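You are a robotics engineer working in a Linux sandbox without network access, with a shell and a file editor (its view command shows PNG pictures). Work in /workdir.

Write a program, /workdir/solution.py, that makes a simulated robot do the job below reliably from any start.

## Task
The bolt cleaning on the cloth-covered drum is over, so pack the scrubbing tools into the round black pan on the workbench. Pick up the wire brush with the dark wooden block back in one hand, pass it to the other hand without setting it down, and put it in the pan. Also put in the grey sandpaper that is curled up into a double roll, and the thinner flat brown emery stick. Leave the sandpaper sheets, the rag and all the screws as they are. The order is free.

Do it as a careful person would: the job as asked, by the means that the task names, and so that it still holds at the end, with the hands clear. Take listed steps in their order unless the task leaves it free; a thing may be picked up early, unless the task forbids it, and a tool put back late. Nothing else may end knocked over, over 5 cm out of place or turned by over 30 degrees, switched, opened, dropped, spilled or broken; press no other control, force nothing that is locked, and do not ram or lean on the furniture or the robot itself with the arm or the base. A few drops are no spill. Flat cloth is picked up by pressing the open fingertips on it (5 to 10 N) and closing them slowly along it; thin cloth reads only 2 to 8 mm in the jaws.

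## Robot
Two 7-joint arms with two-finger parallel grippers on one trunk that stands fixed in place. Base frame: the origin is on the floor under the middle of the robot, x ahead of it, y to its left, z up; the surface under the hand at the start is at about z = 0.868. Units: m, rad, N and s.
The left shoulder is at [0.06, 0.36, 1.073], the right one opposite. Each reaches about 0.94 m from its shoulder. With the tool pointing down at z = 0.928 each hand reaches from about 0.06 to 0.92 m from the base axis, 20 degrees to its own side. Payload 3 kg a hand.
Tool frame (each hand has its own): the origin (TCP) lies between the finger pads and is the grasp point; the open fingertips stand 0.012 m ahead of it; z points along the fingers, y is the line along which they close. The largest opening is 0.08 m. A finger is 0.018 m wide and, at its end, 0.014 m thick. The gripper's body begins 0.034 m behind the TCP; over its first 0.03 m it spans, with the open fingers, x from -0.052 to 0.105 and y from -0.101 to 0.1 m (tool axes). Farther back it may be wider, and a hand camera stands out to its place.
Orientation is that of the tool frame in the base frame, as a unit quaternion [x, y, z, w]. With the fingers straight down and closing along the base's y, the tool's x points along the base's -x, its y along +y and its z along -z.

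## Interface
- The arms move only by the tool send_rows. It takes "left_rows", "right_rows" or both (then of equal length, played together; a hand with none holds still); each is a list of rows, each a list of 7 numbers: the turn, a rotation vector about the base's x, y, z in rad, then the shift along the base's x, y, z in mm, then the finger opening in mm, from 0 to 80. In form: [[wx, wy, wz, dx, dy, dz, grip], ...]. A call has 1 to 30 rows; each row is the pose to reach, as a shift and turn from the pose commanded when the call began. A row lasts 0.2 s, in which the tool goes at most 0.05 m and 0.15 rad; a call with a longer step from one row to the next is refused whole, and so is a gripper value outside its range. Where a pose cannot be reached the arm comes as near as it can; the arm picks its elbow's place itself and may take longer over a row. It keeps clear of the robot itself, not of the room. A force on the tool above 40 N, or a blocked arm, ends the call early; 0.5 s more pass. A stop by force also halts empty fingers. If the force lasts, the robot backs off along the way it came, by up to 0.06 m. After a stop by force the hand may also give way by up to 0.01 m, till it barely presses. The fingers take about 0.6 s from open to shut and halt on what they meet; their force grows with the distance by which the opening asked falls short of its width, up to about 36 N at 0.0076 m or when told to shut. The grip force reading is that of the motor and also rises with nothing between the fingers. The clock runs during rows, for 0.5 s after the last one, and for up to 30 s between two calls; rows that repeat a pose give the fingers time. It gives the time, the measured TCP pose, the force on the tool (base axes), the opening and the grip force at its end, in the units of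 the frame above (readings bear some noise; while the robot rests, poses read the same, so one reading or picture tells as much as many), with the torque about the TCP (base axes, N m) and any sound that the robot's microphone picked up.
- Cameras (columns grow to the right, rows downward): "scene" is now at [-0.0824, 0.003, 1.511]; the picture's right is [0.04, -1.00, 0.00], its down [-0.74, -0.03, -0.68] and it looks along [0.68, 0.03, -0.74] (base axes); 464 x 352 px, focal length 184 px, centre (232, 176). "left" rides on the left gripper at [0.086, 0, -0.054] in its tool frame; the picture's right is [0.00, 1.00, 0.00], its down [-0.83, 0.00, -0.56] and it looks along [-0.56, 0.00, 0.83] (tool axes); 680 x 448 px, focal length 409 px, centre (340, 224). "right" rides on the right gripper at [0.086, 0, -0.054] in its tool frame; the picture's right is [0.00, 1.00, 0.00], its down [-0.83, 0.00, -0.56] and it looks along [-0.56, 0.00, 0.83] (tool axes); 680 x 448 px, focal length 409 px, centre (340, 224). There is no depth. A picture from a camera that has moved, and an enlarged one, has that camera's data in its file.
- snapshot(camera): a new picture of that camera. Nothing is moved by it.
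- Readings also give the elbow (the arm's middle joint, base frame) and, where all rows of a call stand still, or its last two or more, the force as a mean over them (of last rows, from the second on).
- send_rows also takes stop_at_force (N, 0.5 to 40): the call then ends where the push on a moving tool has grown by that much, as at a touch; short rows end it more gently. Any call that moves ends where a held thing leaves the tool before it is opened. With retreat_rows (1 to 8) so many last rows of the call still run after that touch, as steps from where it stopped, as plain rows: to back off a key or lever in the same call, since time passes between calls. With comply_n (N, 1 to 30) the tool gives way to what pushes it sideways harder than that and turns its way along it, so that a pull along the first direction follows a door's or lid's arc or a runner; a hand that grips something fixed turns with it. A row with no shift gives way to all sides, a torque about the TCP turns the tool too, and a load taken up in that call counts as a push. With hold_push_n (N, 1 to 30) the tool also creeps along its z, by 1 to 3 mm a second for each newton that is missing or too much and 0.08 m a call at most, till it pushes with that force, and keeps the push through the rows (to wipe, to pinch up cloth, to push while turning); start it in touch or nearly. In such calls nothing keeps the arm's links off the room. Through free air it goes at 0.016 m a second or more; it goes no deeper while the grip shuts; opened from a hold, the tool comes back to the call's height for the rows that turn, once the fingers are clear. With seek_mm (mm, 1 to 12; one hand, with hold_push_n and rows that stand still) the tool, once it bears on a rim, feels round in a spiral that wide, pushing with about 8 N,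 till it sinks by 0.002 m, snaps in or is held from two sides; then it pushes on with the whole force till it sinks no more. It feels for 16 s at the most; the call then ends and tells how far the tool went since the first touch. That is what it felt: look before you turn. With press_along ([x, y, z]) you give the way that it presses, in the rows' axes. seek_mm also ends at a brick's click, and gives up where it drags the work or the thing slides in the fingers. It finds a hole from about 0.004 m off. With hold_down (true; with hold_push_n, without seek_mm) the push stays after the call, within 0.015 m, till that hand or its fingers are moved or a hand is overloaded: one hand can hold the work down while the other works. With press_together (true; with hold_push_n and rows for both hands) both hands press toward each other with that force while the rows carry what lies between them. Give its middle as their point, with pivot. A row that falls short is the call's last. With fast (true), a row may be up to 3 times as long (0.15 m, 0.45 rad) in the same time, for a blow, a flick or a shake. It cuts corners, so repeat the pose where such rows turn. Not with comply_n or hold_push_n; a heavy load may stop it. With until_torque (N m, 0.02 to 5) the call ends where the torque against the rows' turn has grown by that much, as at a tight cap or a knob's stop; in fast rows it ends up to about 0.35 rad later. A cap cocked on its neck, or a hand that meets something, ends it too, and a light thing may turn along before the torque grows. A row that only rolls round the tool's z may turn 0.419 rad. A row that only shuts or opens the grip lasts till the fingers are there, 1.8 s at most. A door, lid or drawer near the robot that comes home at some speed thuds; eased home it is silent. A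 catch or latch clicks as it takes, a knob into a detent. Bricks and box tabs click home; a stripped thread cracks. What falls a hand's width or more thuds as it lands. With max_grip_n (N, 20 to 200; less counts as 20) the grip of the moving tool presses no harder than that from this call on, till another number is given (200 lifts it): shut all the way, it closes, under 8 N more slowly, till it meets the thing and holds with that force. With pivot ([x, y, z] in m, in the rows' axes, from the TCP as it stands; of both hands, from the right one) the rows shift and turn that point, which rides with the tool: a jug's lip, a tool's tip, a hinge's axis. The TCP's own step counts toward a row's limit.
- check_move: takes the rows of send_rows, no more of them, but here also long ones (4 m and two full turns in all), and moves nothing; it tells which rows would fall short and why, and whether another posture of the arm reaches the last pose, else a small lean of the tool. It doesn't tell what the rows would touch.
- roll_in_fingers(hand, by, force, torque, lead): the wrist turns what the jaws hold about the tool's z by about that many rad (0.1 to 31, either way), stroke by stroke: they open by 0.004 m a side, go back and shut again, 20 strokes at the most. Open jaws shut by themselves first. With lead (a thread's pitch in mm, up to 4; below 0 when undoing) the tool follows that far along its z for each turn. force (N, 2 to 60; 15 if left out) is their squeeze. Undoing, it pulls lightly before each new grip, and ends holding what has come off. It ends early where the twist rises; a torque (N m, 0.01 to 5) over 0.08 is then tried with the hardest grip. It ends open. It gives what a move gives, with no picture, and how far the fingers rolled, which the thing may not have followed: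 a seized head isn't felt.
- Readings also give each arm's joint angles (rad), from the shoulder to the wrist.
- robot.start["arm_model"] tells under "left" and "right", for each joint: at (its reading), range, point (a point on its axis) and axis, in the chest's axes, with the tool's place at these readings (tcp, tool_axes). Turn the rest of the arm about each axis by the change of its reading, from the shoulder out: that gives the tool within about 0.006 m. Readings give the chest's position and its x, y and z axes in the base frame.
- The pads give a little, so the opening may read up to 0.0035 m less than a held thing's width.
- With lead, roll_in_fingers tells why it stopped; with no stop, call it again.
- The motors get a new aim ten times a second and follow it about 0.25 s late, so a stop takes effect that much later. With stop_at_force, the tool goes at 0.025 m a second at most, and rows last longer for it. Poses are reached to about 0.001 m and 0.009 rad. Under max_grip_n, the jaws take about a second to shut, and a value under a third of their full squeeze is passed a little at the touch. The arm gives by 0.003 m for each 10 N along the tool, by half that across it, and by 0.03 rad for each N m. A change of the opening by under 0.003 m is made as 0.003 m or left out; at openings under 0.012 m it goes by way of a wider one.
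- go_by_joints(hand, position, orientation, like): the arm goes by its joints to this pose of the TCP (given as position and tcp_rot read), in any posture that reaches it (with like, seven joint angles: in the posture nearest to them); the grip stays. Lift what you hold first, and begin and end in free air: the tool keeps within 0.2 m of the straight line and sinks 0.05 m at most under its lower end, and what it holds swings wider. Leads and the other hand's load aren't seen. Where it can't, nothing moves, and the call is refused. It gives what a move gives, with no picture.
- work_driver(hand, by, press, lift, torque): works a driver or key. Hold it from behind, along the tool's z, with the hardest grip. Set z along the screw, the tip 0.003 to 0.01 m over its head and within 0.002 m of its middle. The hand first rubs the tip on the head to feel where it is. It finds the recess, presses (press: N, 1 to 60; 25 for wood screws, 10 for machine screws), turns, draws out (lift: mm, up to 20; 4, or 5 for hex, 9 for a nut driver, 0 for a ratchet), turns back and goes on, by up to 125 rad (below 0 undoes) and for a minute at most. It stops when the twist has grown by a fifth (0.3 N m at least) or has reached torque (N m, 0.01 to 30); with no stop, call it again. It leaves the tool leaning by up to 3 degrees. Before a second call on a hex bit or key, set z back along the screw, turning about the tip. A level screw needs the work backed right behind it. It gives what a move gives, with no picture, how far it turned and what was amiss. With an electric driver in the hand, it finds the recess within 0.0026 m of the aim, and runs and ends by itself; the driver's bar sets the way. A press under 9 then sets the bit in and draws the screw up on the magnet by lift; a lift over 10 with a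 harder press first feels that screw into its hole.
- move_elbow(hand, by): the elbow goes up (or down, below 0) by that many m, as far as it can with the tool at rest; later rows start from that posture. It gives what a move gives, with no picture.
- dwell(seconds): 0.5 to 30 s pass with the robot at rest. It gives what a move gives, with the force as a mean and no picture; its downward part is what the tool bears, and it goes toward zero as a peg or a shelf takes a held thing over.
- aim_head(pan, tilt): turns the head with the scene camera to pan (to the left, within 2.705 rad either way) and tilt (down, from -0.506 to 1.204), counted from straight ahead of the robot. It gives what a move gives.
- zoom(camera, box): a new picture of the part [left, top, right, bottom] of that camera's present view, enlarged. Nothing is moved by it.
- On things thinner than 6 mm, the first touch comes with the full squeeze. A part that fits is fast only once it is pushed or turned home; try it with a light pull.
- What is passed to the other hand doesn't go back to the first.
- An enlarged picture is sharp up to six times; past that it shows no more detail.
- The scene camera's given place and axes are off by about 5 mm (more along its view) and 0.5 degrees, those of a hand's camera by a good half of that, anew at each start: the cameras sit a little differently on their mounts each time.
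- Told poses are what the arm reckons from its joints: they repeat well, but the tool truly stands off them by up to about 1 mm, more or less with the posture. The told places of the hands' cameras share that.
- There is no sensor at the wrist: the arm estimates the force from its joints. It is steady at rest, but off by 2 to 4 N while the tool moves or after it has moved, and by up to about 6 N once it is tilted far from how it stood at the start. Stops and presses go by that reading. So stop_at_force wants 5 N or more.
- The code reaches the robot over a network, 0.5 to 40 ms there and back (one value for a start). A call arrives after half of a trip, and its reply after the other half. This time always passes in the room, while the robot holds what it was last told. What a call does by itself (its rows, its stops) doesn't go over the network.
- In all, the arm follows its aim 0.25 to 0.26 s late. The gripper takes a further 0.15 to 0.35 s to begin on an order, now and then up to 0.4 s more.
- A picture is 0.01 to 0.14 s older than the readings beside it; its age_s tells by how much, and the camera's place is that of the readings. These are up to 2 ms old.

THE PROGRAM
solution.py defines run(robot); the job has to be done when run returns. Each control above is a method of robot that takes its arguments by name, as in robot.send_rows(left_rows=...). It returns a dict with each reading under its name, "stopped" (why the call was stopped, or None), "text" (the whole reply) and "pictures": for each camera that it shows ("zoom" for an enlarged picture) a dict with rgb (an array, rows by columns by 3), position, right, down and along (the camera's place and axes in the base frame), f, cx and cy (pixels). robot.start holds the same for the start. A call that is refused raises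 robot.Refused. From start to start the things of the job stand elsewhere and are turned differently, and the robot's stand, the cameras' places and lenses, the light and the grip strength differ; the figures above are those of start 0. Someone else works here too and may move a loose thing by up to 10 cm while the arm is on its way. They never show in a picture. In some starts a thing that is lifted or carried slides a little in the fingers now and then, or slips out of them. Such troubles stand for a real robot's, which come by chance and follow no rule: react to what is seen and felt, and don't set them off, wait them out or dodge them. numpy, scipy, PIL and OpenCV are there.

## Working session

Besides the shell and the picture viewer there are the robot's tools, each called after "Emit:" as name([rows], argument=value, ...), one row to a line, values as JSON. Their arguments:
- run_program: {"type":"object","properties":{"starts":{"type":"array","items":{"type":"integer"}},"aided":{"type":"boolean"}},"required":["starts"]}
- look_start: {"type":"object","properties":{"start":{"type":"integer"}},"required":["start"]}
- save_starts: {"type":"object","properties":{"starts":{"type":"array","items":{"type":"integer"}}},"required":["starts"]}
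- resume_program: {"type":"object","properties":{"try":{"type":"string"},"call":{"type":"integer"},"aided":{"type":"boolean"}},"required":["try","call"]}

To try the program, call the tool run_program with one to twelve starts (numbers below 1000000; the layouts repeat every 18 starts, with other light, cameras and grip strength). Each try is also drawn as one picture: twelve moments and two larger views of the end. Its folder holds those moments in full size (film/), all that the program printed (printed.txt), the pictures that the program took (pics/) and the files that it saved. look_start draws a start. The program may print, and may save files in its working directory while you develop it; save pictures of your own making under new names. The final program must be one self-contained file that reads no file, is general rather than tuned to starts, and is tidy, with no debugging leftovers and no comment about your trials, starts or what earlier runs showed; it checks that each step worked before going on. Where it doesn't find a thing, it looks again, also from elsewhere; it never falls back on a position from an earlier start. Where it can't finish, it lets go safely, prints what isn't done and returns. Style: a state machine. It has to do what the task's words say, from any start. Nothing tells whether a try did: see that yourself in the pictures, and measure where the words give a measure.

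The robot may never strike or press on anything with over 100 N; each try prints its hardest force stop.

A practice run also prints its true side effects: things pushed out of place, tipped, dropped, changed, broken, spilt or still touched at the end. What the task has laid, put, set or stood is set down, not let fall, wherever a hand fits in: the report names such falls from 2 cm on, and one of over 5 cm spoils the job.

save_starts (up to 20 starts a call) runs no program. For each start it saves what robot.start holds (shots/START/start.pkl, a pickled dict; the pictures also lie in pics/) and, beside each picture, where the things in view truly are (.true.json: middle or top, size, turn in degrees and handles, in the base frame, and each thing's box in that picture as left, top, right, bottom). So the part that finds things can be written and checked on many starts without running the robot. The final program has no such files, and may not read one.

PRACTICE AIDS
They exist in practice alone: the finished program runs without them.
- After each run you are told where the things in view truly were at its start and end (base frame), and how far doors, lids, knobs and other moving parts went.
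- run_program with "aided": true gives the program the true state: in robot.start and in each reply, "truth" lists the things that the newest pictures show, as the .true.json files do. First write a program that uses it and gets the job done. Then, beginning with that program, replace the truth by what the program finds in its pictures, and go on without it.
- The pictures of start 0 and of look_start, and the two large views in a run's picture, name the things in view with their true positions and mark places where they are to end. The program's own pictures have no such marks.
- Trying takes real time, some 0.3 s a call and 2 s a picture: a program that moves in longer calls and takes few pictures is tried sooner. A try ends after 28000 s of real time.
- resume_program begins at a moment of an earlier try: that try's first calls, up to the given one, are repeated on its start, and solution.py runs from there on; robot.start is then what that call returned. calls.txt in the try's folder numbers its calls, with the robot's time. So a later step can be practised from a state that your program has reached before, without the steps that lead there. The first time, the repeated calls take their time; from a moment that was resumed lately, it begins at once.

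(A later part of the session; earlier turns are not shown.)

```bash
cd /workdir && ls runs | tail -30 && wc -l dev/*.py && cat dev/p0_head.py dev/p1_geo.py
```

```text
011_start26
014_start200
014_start201
014_start206
015_start201
015_start202
015_start203
015_start204
015_start205
015_start206
015_start207
015_start208
016_start203
017_start203
018_start203
019_start203
020_start203
021_start203
022_start203
022_start300
022_start301
022_start302
022_start303
022_start304
023_start305
023_start306
023_start307
023_start308
023_start310
023_start311
    31 dev/data.py
     9 dev/ed.py
    17 dev/exp_lean.py
    35 dev/exp_stick.py
    24 dev/hook_drop.py
    86 dev/hook_log.py
    24 dev/hook_tmp.py
    33 dev/lib0.py
    13 dev/mont.py
    78 dev/p0_head.py
   143 dev/p1_geo.py
   377 dev/p2_vision.py
   398 dev/p3_plan.py
   160 dev/p4_arms.py
   429 dev/p5_job.py
    16 dev/show.py
    19 dev/summ.py
    19 dev/thold.py
    18 dev/thold2.py
    27 dev/tmc.py
    14 dev/tpan.py
    26 dev/tplan.py
    21 dev/tvis.py
    15 dev/tvis_rep.py
    20 dev/util.py
  2052 total
"""Pack the wire brush, the sandpaper roll and the emery stick into the black pan.

The roll and the stick are set down along the two sides of the pan. The brush is then
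picked up, passed between the facing hands and set down in the lane left between them.
Lengths are in m and angles in rad; a pose is a 4 x 4 matrix in the base frame.
"""
from collections import Counter
from dataclasses import astuple, dataclass, replace
from enum import Enum, auto

import cv2
import numpy as np
from scipy import ndimage
from scipy.spatial.transform import Rotation


# ---------------------------------------------------------------- the things

BENCH_Z = 0.868
CLOTH_Z = BENCH_Z + 0.001
CLUTTER_Z = BENCH_Z + 0.035
PAN_FLOOR_Z = BENCH_Z + 0.004
PAN_RIM_Z = BENCH_Z + 0.066
PAN_FLOOR_RADIUS = 0.088
PAN_RIM_RADIUS = 0.105
BLOCK_THICKNESS = 0.022
BRISTLE_SPAN = (-0.080, 0.028)


@dataclass(frozen=True)
class Kind:
    name: str
    length: float
    width: float
    height: float
    squeeze: float = 0
    held_gap: tuple = ()


ROLL = Kind("sandpaper roll", 0.123, 0.029, 0.017, 20, (0.010, 0.034))
STICK = Kind("emery stick", 0.102, 0.017, 0.009, 20, (0.005, 0.023))
BRUSH = Kind("wire brush", 0.170, 0.051, 0.048, 200, (0.016, 0.060))
PAN = Kind("black pan", 2 * PAN_RIM_RADIUS, 2 * PAN_RIM_RADIUS, PAN_RIM_Z - BENCH_Z)
KINDS = (STICK, ROLL, BRUSH)


@dataclass(frozen=True, eq=False)
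class Spot:
    """A thing at rest. A brush on its side has its bare end towards its own +x and its
    bristles towards y * bristles; bristles is 0 for any other lie and any other thing."""
    kind: Kind
    xy: np.ndarray
    yaw: float
    base: float = CLOTH_Z
    bristles: int = 0

    @property
    def pose(self):
        return make_pose([*self.xy, self.base + self.kind.height / 2], turn_about("z", self.yaw))

    def is_near(self, other, distance, angle):
        turn = wrap(self.yaw - other.yaw, 2 * np.pi if self.bristles else np.pi)
        return self.bristles == other.bristles and np.linalg.norm(self.xy - other.xy) < distance and abs(turn) < angle

    def local(self, points):
        """The x and y of points in the thing's own axes."""
        return (points[..., :2] - self.xy) @ turn_about("z", self.yaw)[:2, :2]


def footprint(kind, bristles=0):
    """The rectangles (x0, x1, y0, y1) that a thing covers, in its own axes."""
    x, y = kind.length / 2, kind.width / 2
    if not bristles:
        return [(-x, x, -y, y)]
    back, face, tips = -bristles * y, bristles * (BLOCK_THICKNESS - y), bristles * y
    return [(-x, x, *sorted((back, face))), (*BRISTLE_SPAN, *sorted((face, tips)))]


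# ---------------------------------------------------------------- geometry and the arms' build

HANDS = ("left", "right")
OTHER = {"left": "right", "right": "left"}
SIDE = {"left": 1, "right": -1}
SHOULDER = {hand: np.array([0.06, 0.36 * SIDE[hand], 1.073]) for hand in HANDS}
UPPER_ARM, FOREARM, WRIST_OFFSET, TOOL_LENGTH = 0.3266, 0.3928, 0.088, 0.207
TWIST_MIDDLE, TWIST_HALF_RANGE = -0.785, 2.862
MAX_OPENING = 0.08
FINGER_TIP, FINGER_WIDTH, FINGER_THICKNESS = 0.012, 0.018, 0.014
CAMERA_PLACE = np.array([0.086, 0.0, -0.054])
CAMERA_LEAN = np.radians(34)
UP = np.array([0.0, 0.0, 1.0])


def unit(vectors):
    return vectors / np.maximum(np.linalg.norm(vectors, axis=-1, keepdims=True), 1e-9)


def dot(a, b):
    return np.sum(a * b, axis=-1)


def wrap(angle, period=2 * np.pi):
    return (angle + period / 2) % period - period / 2


def heading(angle):
    return np.stack([np.cos(angle), np.sin(angle)], axis=-1)


def combinations(*ranges):
    """Every combination of the values, as one flat array for each range."""
    return [grid.ravel() for grid in np.meshgrid(*ranges, indexing="ij")]


def lattice(xs, ys, zs):
    return np.stack(combinations(xs, ys, zs), axis=-1).astype(float)


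def turn_about(axis, angle):
    turn = np.asarray(angle, float)[..., None] * np.eye(3)["xyz".index(axis)]
    return Rotation.from_rotvec(turn).as_matrix()


def make_pose(position, rotation=np.eye(3)):
    position = np.asarray(position, float)
    pose = np.zeros((*np.broadcast_shapes(position.shape[:-1], rotation.shape[:-2]), 4, 4))
    pose[..., :3, :3], pose[..., :3, 3], pose[..., 3, 3] = rotation, position, 1
    return pose


def tool_rotation(yaw, pitch=0.0, roll=0.0):
    """Fingers down; at yaw 0 the camera is on the robot's side, and pitch raises its side."""
    return turn_about("z", yaw) @ turn_about("y", np.pi + pitch) @ turn_about("x", roll)


def raised(pose, height):
    return make_pose(np.asarray(height)[..., None] * UP) @ pose


def shifted(pose, xy):
    return make_pose([*xy, 0]) @ pose


def at_height(pose, z):
    return raised(pose, z - pose[..., 2, 3])


def backed_off(pose, distance):
    return pose @ make_pose([0, 0, -distance])


def transform(pose, points):
    return points @ np.swapaxes(pose[..., :3, :3], -1, -2) + pose[..., None, :3, 3]


def difference(a, b):
    """The distance and the angle between two poses."""
    turn = Rotation.from_matrix(a[:3, :3] @ b[:3, :3].T)
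    return np.linalg.norm(a[:3, 3] - b[:3, 3]), turn.magnitude()


def azimuth(hand, xy):
    return np.arctan2(xy[1] - SHOULDER[hand][1], xy[0] - SHOULDER[hand][0])


def posture(hand, poses):
    """The shoulder-to-wrist distance and the last joint's angle of an elbow-up arm."""
    x, z = poses[..., :3, 0], poses[..., :3, 2]
    flange = poses[..., :3, 3] - TOOL_LENGTH * z - SHOULDER[hand]
    forearm = flange
    for _ in range(3):
        outward = unit(forearm - dot(forearm, z)[..., None] * z)
        wrist = flange - WRIST_OFFSET * outward
        stretch, line = np.linalg.norm(wrist, axis=-1), unit(wrist)
        cosine = (stretch ** 2 + FOREARM ** 2 - UPPER_ARM ** 2) / (2 * stretch * FOREARM)
        droop = 0.7 * np.arccos(np.clip(cosine, -1, 1))[..., None]
        forearm = line * np.cos(droop) - unit(UP - line[..., 2:] * line) * np.sin(droop)
    twist = -SIDE[hand] * np.arctan2(dot(np.cross(outward, -x), z), dot(outward, -x))
    return stretch, TWIST_MIDDLE + wrap(twist - TWIST_MIDDLE)


def elbow_swivel(hand, pose, elbow):
    """How far the elbow is swung from its highest place, about the line from shoulder to wrist."""
    line = unit(pose[:3, 3] - TOOL_LENGTH * pose[:3, 2] - SHOULDER[hand])
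    upper_arm = np.asarray(elbow) - SHOULDER[hand]
    return np.arccos(np.clip(unit(upper_arm - (upper_arm @ line) * line) @ unit(UP - line[2] * line), -1, 1))


def excess(value, limit, scale):
    return (np.maximum(value - limit, 0) / scale) ** 2


def strain(hand, poses):
    """A cost for poses near the arm's limits; infinite beyond them."""
    stretch, twist = posture(hand, poses)
    spare = TWIST_HALF_RANGE - np.abs(twist - TWIST_MIDDLE)
    cost = excess(stretch, 0.685, 0.015) + excess(-stretch, -0.36, 0.04) + excess(-spare, -0.5, 0.2)
    return np.where((stretch > 0.714) | (spare < 0.1), np.inf, cost)


FINGERTIP_POINTS = lattice([-FINGER_WIDTH / 2, FINGER_WIDTH / 2], [0, FINGER_THICKNESS], [FINGER_TIP])
FINGER_POINTS = np.vstack([FINGERTIP_POINTS, lattice([-0.010, 0.010], [0.026], [-0.024])])
BODY_POINTS = np.vstack([
    lattice([-0.018, 0, 0.018], np.linspace(-0.093, 0.093, 25), [-0.034]),
    lattice([-0.021, 0, 0.021], [-0.101, 0.101], [-0.044]),
    lattice([-0.052, -0.044, -0.036, -0.028], [-0.017, 0, 0.017], [-0.044]),
    lattice([0.082, 0.090, 0.098, 0.106], [-0.013, 0.013], [-0.049]),
    lattice(np.linspace(0.035, 0.075, 6), [0], [-0.068]),
])


def on_fingers(points, opening):
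    """Points of the shut finger at +y, on both fingers at an opening or at each of an array of them."""
    moved = points + np.asarray(opening)[..., None, None] * np.array([0, 0.5, 0])
    return np.concatenate([moved, moved * [1, -1, 1]], axis=-2)


def lowest(points):
    return points[..., 2].min(axis=-1)
```

```bash
cd /workdir && cat dev/p2_vision.py
```

```text
# ---------------------------------------------------------------- pictures

PAD_FACE_X = 0.0112
USUAL_PAD_LIGHT = 4.28
TONE_SOFTNESS = np.float32([0.12, 0.02, 0.02, 0.015])
OUTLINE_POINTS = 64


def mirrored(points):
    """Points of the finger at +y together with their twins on the other finger."""
    return np.vstack([points, points * [1, -1, 1]])


def offsets(steps, count):
    """A grid of three-part offsets, count steps either way."""
    return lattice(*(np.arange(-count, count + 1) * step if step else [0] for step in steps))


class View:
    """A picture and its camera. The channels of its tones are the logarithms of lightness,
    of red over green and of green over blue, and the roughness."""

    def __init__(self, picture):
        self.position = np.array(picture["position"], float)
        self.axes = np.array([picture["right"], picture["down"], picture["along"]], float)
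        self.focal, self.centre = picture["f"], np.array([picture["cx"], picture["cy"]]) - 0.5
        rgb = cv2.GaussianBlur(np.asarray(picture["rgb"], np.float32), (0, 0), 1.0)
        red, green, blue = cv2.split(np.log(rgb + 4))
        light = (red + green + blue) / 3
        detail = np.abs(light - cv2.medianBlur(light, 5)) + np.abs(light - cv2.GaussianBlur(light, (0, 0), 2.0))
        rough = cv2.medianBlur(np.minimum(detail * 1000, 255).astype(np.uint8), 13).astype(np.float32) / 1000
        self.tones = cv2.merge([light, red - green, green - blue, rough])
        self.visible = np.ones(light.shape, np.float32)
        self._likeness = {}

    def project(self, points):
        local = (points - self.position) @ self.axes.T
        return (self.centre + self.focal * local[..., :2] / np.maximum(local[..., 2:], 0.005)).astype(np.float32)

    def sample(self, image, points):
        """The image's values at a two-axis array of points; 0 outside the picture."""
        return cv2.remap(image, self.project(points), None, cv2.INTER_LINEAR)

    def hide(self, solid, margin=6):
        """Leave whatever is behind a convex solid out of account."""
        hull = cv2.convexHull(self.project(solid)).round().astype(np.int32)
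        cv2.fillConvexPoly(self.visible, hull, 0)
        cv2.polylines(self.visible, [hull], True, 0, 2 * margin)

    def likeness(self, colour):
        """For each pixel, how well it has the colour, from 0 to 1."""
        if colour not in self._likeness:
            low, high = np.float32(astuple(colour)).T
            off = (self.tones - np.clip(self.tones, low, high)) / TONE_SOFTNESS
            self._likeness[colour] = np.exp(-0.5 * np.minimum(np.einsum("ijk,ijk->ij", off, off), 40))
        return self._likeness[colour]

    def outline(self, solid):
        """Evenly spaced points on a convex solid's outline, and the way outward from each."""
        corners = solid[cv2.convexHull(self.project(solid), returnPoints=False)[:, 0]]
        sides = np.roll(corners, -1, axis=0) - corners
        outward = np.cross(sides, unit(corners + sides / 2 - self.position))
        ends = np.cumsum([0, *np.linalg.norm(outward, axis=-1)])
        place = np.interp((np.arange(OUTLINE_POINTS) + 0.5) / OUTLINE_POINTS * ends[-1], ends, range(len(ends)))
        side = place.astype(int)
        return corners[side] + (place - side)[:, None] * sides[side], unit(outward)[side]


class HandCamera:
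    """Corrects a hand camera's place and colours by the finger pads in its pictures."""

    def __init__(self, picture, tool, gap):
        view = View(picture)
        self.mount_error = self._find_mount_error(view, tool, gap)
        view.position += tool[:3, :3] @ self.mount_error
        self.cast = self._pad_tone(view, tool, gap)[1:3]

    @staticmethod
    def _find_mount_error(view, tool, gap):
        """The camera's shift, in tool axes, that puts the pads' outer edges where they are seen."""
        side = lattice([PAD_FACE_X], [gap / 2 + 0.0078], np.linspace(-0.0064, 0.0056, 8))
        slope = [PAD_FACE_X, gap / 2 + 0.0067, -0.0074] - np.linspace(0.0005, 0.004, 5)[:, None] * [0, 1, 1]
        edges = mirrored(np.vstack([side, slope]))
        to_white = mirrored(unit(np.repeat([[0, 1, 0], [0, 1, -1]], [len(side), len(slope)], axis=0)))
        error, light = np.zeros(3), view.tones[..., 0] - USUAL_PAD_LIGHT - 0.5
        for step in (0.0016, 0.0006, 0.0002):
            errors = error + offsets([step] * 3, 8)
            contrast = sum(np.sign(reach) * view.sample(light, transform(tool, edges + reach * to_white - errors[:, None]))
                           for reach in (step, -step, 0.0004, -0.0004))
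            error = errors[np.argmax(contrast.mean(axis=-1))]
        return error

    @staticmethod
    def _pad_tone(view, tool, gap):
        points = mirrored(lattice([PAD_FACE_X], gap / 2 + np.array([0.003, 0.005]), np.linspace(-0.005, 0.005, 6)))
        return np.median(view.sample(view.tones, transform(tool, points)[None])[0], axis=0)

    def view(self, picture, tool, gap):
        view = View(picture)
        view.position += tool[:3, :3] @ self.mount_error
        view.tones -= np.float32([(self._pad_tone(view, tool, gap)[0] + USUAL_PAD_LIGHT) / 2, *self.cast, 0])
        finger = np.vstack([lattice([-PAD_FACE_X, PAD_FACE_X], gap / 2 + np.array([-0.002, thickness]), [z])
                            for thickness, z in ((0.013, 0.008), (0.028, -0.03))])
        for side in (-1, 1):
            view.hide(transform(tool, finger * [1, side, 1]))
        return view


# ---------------------------------------------------------------- finding things

MAP_CELL = 0.004
MAP_REACH = 0.46
SURE_MATCH = 0.57
FAIR_MATCH = 0.45


@dataclass(frozen=True)
class Colour:
    """The range of a surface in each channel of a view's tones, relative to the finger pads."""
    light: tuple
    red: tuple
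    yellow: tuple
    rough: tuple = (0, 1)


GREY_GRIT = Colour((0.00, 0.90), (0.03, 0.19), (-0.09, -0.03))
BROWN_GRIT = Colour((-0.15, 0.50), (0.10, 0.25), (-0.055, -0.005))
BRUSH_BROWN = Colour((-1.60, 0.30), (0.08, 0.21), (0.04, 0.19))
DARK_WOOD = Colour((-1.30, 0.25), (0.075, 0.21), (0.04, 0.19), (0, 0.065))
WIRE = Colour((-1.60, 0.90), (0.06, 0.21), (0.03, 0.17), (0.075, 1))
PAN_BLACK = Colour((-1.50, 0.36), (-0.03, 0.02), (-0.075, -0.01))
CLOTH_BLUE = Colour((-0.90, 0.15), (-0.11, -0.05), (-0.20, -0.12))
CLOTH_GOLD = Colour((-0.30, 0.60), (0.05, 0.30), (0.12, 0.60))
BENCH_WOOD = Colour((-0.30, 0.80), (0.03, 0.08), (0.05, 0.10), (0, 0.04))
MEAN_REDNESS = {ROLL: (0.03, 0.12), STICK: (0.145, 0.25)}


def rod(length, width, height):
    """The corners of a bar with round sides."""
    y, z = heading(np.radians(np.arange(15, 360, 30))).T * height / 2
    section = np.column_stack([np.zeros(len(y)), y + np.sign(y) * (width - height) / 2, z])
    return np.vstack([section + [end * length / 2, 0, 0] for end in (-1, 1)])


BRUSH_BACK, BRUSH_FACE = -BRUSH.width / 2, BLOCK_THICKNESS - BRUSH.width / 2
BLOCK = np.vstack([lattice([-0.085, 0.085], [BRUSH_BACK + 0.003, BRUSH_FACE], [-0.0235, 0.0235]),
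                   lattice([-0.082, 0.082], [BRUSH_BACK], [-0.020, 0.020])])
BRISTLES = lattice(BRISTLE_SPAN, [BRUSH_FACE, BRUSH_FACE + 0.025], [-0.019, 0.019])
RIM = np.column_stack([PAN_RIM_RADIUS * heading(np.radians(np.arange(0, 360, 7.5))), np.zeros(48)]) * 0.985
PARTS = {ROLL: [(GREY_GRIT, rod(0.119, 0.026, 0.014))], STICK: [(BROWN_GRIT, rod(0.100, 0.017, 0.009))],
         BRUSH: [(DARK_WOOD, BLOCK), (WIRE, BRISTLES)], PAN: [(PAN_BLACK, RIM)]}
BRUSH_LIES = [(1, -0.07), (-1, np.pi + 0.07), (0, np.pi / 2), (0, -np.pi / 2)]


@dataclass(frozen=True, eq=False)
class Match:
    """How well a thing's outline fits a picture at a pose, and what share of it is in sight."""
    pose: np.ndarray
    score: float
    share: float


def slide_on_top(pose, x, y, turn):
    """The pose moved along and across its own x and turned, all on the level."""
    along = pose[:3, 0]
    shift = x[:, None] * along + y[:, None] * np.cross(UP, along)
    return make_pose(pose[:3, 3] + shift, turn_about("z", turn) @ pose[:3, :3])


def slide_in_fingers(pose, x, z, turn):
    """The pose moved and turned in its own x-z plane."""
    return pose @ make_pose(np.column_stack([x, np.zeros(len(x)), z]), turn_about("y", turn))


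def outline_scores(view, parts, pose, poses, band):
    """For poses near pose: how much more each part has its colour just inside its outline
    than just outside, summed over the share of the outline that is in sight; and that share."""
    eye_y = (view.position - pose[:3, 3]) @ pose[:3, 1]
    moves, covers, contrasts, sights = poses @ np.linalg.inv(pose), [], [], []
    for colour, solid in sorted(parts, key=lambda part: abs(part[1][:, 1].mean() - eye_y)):
        points, outward = view.outline(transform(pose, solid))
        free = np.ones(len(points), bool)
        for cover in covers:
            free &= ((points - band * outward - view.position) @ cover.T > 0).any(axis=-1)
        covers.append(outward)
        for reach in (band, band / 2.5) if free.any() else ():
            inner, outer = (transform(moves, points[free] + way * reach * outward[free]) for way in (-1, 1))
            likeness = view.likeness(colour)
            contrasts.append(view.sample(likeness, inner) - view.sample(likeness, outer))
            sights.append(view.sample(view.visible, inner) * view.sample(view.visible, outer))
    sight = np.hstack(sights)
    return (np.hstack(contrasts) * sight).mean(axis=-1), sight.mean(axis=-1)


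def fit(view, parts, pose, steps, slide=slide_on_top, bands=(0.007, 0.005, 0.004)):
    """The best match near pose, searched on ever finer grids."""
    for level, band in enumerate(bands):
        grid = offsets(np.array(steps) / 2.8 ** level, 3)
        poses = slide(pose, *grid.T)
        contrast, share = outline_scores(view, parts, pose, poses, band)
        best = np.argmax(contrast / (share + 0.1) - np.abs(grid) @ [0.3, 0.3, 0.01])
        pose = poses[best]
    return Match(pose, contrast[best] / max(share[best], 0.05), share[best])


def candidates(view, kind, count=3):
    """Rough level poses at which a map of the thing's colour looks most like it."""
    colour, solid = PARTS[kind][0]
    z = CLOTH_Z + kind.height - 0.004
    cells = np.arange(-MAP_REACH, MAP_REACH, MAP_CELL)
    points = lattice(view.position[0] + cells, view.position[1] + cells, [z]).reshape(len(cells), -1, 3)
    colour_map = view.sample(cv2.blur(view.likeness(colour) * view.visible, (3, 3)), points)
    cells = np.arange(-32, 33) * MAP_CELL
    around = lattice(cells, cells, [0]).reshape(len(cells), -1, 3)
    yaws, responses = [0.0] if kind is PAN else np.radians(np.arange(0, 180, 7.5)), []
    for yaw in yaws:
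        if kind is PAN:
            beyond = np.linalg.norm(around, axis=-1) - PAN_RIM_RADIUS
        else:
            beyond = (np.abs(around @ turn_about("z", yaw)) - np.ptp(solid, axis=0) / 2)[..., :2].max(axis=-1)
        spare = 0.012 if kind is BRUSH else 0.002
        inner, outer = (beyond < 0) & (beyond > -0.03), (beyond > spare) & (beyond < spare + 0.012)
        responses.append(cv2.filter2D(colour_map, -1, np.float32(inner / inner.sum() - outer / outer.sum())))
    best = np.max(responses, axis=0)
    peaks = np.argwhere((best == ndimage.maximum_filter(best, 15)) & (best > 0.25))
    peaks = sorted(map(tuple, peaks), key=lambda cell: -best[cell])[:count]
    return [make_pose(points[cell], turn_about("z", yaws[np.argmax([r[cell] for r in responses])])) for cell in peaks]


def yaw_of(pose):
    return np.arctan2(pose[1, 0], pose[0, 0])


def brush_matches(view, block):
    """The matches of the brush, in every way that it can lie, with its block near that pose."""
    for flip in (0, np.pi):
        for bristles, roll in BRUSH_LIES:
            rotation = turn_about("z", yaw_of(block) + flip) @ turn_about("x", roll)
            pose = make_pose(block[:3, 3] - rotation @ BLOCK.mean(axis=0) * [1, 1, 0], rotation)
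            yield fit(view, PARTS[BRUSH], pose, (0.008, 0.005, 0.04), bands=(0.008, 0.006)), bristles


def grit_likeness(view):
    return np.maximum(view.likeness(GREY_GRIT), view.likeness(BROWN_GRIT))


def has_own_redness(view, kind, pose):
    points = transform(pose, lattice(np.linspace(-0.45, 0.45, 24) * kind.length,
                                     np.array([-0.3, -0.2, 0.2, 0.3]) * kind.width, [0]))[None]
    weight = view.sample(view.visible * grit_likeness(view), points)
    redness = (view.sample(view.tones, points)[..., 1] * weight).sum() / max(weight.sum(), 1)
    return MEAN_REDNESS[kind][0] < redness < MEAN_REDNESS[kind][1]


def matches(view, kind, known=None):
    """The matches of a thing in a view, each with its spot; known is where it was seen before."""
    starts = candidates(view, kind)
    if known is not None:
        starts.append(known.pose @ make_pose(BLOCK.mean(axis=0) * known.bristles))
    for pose in starts:
        pose, bristles = at_height(pose, PAN_RIM_Z if kind is PAN else CLOTH_Z + kind.height / 2), 0
        if kind is BRUSH:
            match, bristles = max(brush_matches(view, pose), key=lambda pair: pair[0].score * pair[0].share ** 0.3)
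            match = fit(view, PARTS[kind], match.pose, (0.003, 0.001, 0.01), bands=(0.006, 0.005))
        elif kind is PAN:
            match = fit(view, PARTS[kind], pose, (0.005, 0.005, 0))
        else:
            match = fit(view, PARTS[kind], pose, (0.006, 0.003, 0.04), bands=(0.007, 0.006, 0.005))
            if not has_own_redness(view, kind, match.pose):
                continue
        yield match, Spot(kind, match.pose[:2, 3], yaw_of(match.pose), CLOTH_Z, bristles)


def confidence(match, spot, known):
    """Above 0 for a match that can be believed. Less will do where the thing was seen before."""
    if known is not None and spot.is_near(known, 0.015, 0.15) and match.share > 0.25:
        needed = FAIR_MATCH
    elif match.share > (0.3 if spot.kind is PAN else 0.85):
        needed = SURE_MATCH
    else:
        return -1
    if spot.kind is PAN:
        needed += 0.25 * (1 - match.share)
    elif spot.kind is BRUSH:
        needed += -0.05 if spot.bristles else 0.05
    return match.score * match.share ** 0.2 if match.score > needed else -1


def pan_offset(view, xy):
    """How far from xy the pan stands, by the part of its rim that a close view shows; infinite if it shows none."""
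    match = fit(view, PARTS[PAN], make_pose([*xy, PAN_RIM_Z]), (0.005, 0.005, 0))
    return np.linalg.norm(match.pose[:2, 3] - xy) if match.share > 0.06 and match.score > 0.35 else np.inf


def held_solids(hold):
    return [solid * [1, hold.bristles or 1, 1] for _, solid in PARTS[hold.kind]]


def clutter(view):
    """A function that tells how far sets of points lie on things other than the cloth or the bench."""
    grounds = (CLOTH_BLUE, CLOTH_GOLD, BENCH_WOOD)
    other = cv2.medianBlur(np.uint8(255 - 255 * np.max([view.likeness(colour) for colour in grounds], axis=0)), 9)
    other = cv2.dilate(other, np.ones((7, 7), np.uint8)) / np.float32(255) * view.visible
    return lambda points: view.sample(other, points).mean(axis=-1)


def lies_on_cloth(view, spot):
    points = transform(spot.pose, lattice(np.linspace(-0.07, 0.07, 15), [-0.03, -0.02, 0.02, 0.03], [0]))[None]
    cloth = np.maximum(view.likeness(CLOTH_BLUE), view.likeness(CLOTH_GOLD)) * view.visible
    return view.sample(cloth, points).sum() > 0.4 * view.sample(view.visible, points).sum()


def cloth_change(before, after, xy):
    """How much the pattern on the cloth around xy differs between two views, from 0 to about 1."""
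    cells = np.arange(-0.12, 0.12, 0.0015)
    points = lattice(xy[0] + cells, xy[1] + cells, [CLOTH_Z]).reshape(len(cells), -1, 3)
    blue = np.float32(before.sample(before.likeness(CLOTH_BLUE), points) > 0.5)
    cloth = cv2.morphologyEx(cv2.medianBlur(blue, 5), cv2.MORPH_CLOSE, np.ones((17, 17)))
    sight = cloth * before.sample(before.visible, points) * after.sample(after.visible, points)
    a, b = (cv2.GaussianBlur(view.sample(view.likeness(CLOTH_GOLD), points) * sight, (0, 0), 1.5)
            for view in (before, after))
    return np.abs(a - b).sum() / (a.sum() + b.sum() + 60)


class Eyes:
    """Finds the things with the hand cameras."""

    def __init__(self, robot, arms):
        self.robot, self.arms, self.glimpses = robot, arms, {}
        self.cameras = {hand: HandCamera(robot.start["pictures"][hand], arms.pose(hand), arms.gap(hand))
                        for hand in HANDS}

    def view(self, hand, picture=None):
        picture = picture or self.robot.snapshot(camera=hand)["pictures"][hand]
        tool, hold = self.arms.pose(hand), self.arms.holds.get(hand)
        view = self.cameras[hand].view(picture, tool, self.arms.gap(hand))
        if hold is not None:
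            for solid in held_solids(hold):
                view.hide(transform(tool @ hold.pose, solid), margin=14)
        return view

    def find(self, view, known):
        """The spots of the things at rest in a view, by kind. Those seen only in part go into glimpses."""
        found, self.glimpses, held = {}, {}, [hold.kind for hold in self.arms.holds.values()]
        for kind in (PAN, *KINDS):
            best = 0
            for match, spot in matches(view, kind, known.get(kind)) if kind not in held else ():
                belief = confidence(match, spot, known.get(kind))
                if belief > best:
                    best, found[kind] = belief, spot
                elif match.score > SURE_MATCH and match.share > 0.3:
                    self.glimpses[kind] = spot.xy
        return found

    def measure_brush(self, hold):
        """The hold on the brush as the other hand's camera sees it."""
        view, tool = self.view(OTHER[hold.hand]), self.arms.pose(hold.hand)
        parts = [(BRUSH_BROWN, held_solids(hold)[0])]
        match = max((fit(view, parts, pose, (0.012, 0.006, 0.07), slide_in_fingers, (0.01, 0.006, 0.004))
                     for pose in slide_in_fingers(tool @ hold.pose, *offsets((0, 0, 0.4), 1).T)),
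                    key=lambda match: match.score)
        return replace(hold, pose=np.linalg.inv(tool) @ match.pose) if match.score > FAIR_MATCH else hold

    def measure_rod(self, hold, view):
        """The hold on the roll or the stick, from where it is seen to end in its own hand's view."""
        kind, reaches = hold.kind, np.arange(-0.02, hold.kind.length, 0.001)
        points = lattice(hold.sign * reaches, np.array([-0.3, -0.2, 0.2, 0.3]) * kind.width, [0.3 * kind.height])
        points = transform(self.arms.pose(hold.hand) @ hold.pose, points).reshape(len(reaches), -1, 3)
        in_picture = view.sample(np.ones_like(view.visible), points).min(axis=-1)
        grit = view.sample(grit_likeness(view), points).mean(axis=-1)
        end = np.argmax(np.cumsum((grit - 0.4) * in_picture))
        slide = reaches[end] - kind.length / 2
        if abs(slide) < 0.008 or grit[:end + 1].sum() < 10 or (slide < 0 and not in_picture[end:end + 4].all()):
            return hold
        return replace(hold, pose=hold.pose @ make_pose([hold.sign * slide, 0, 0]))
```

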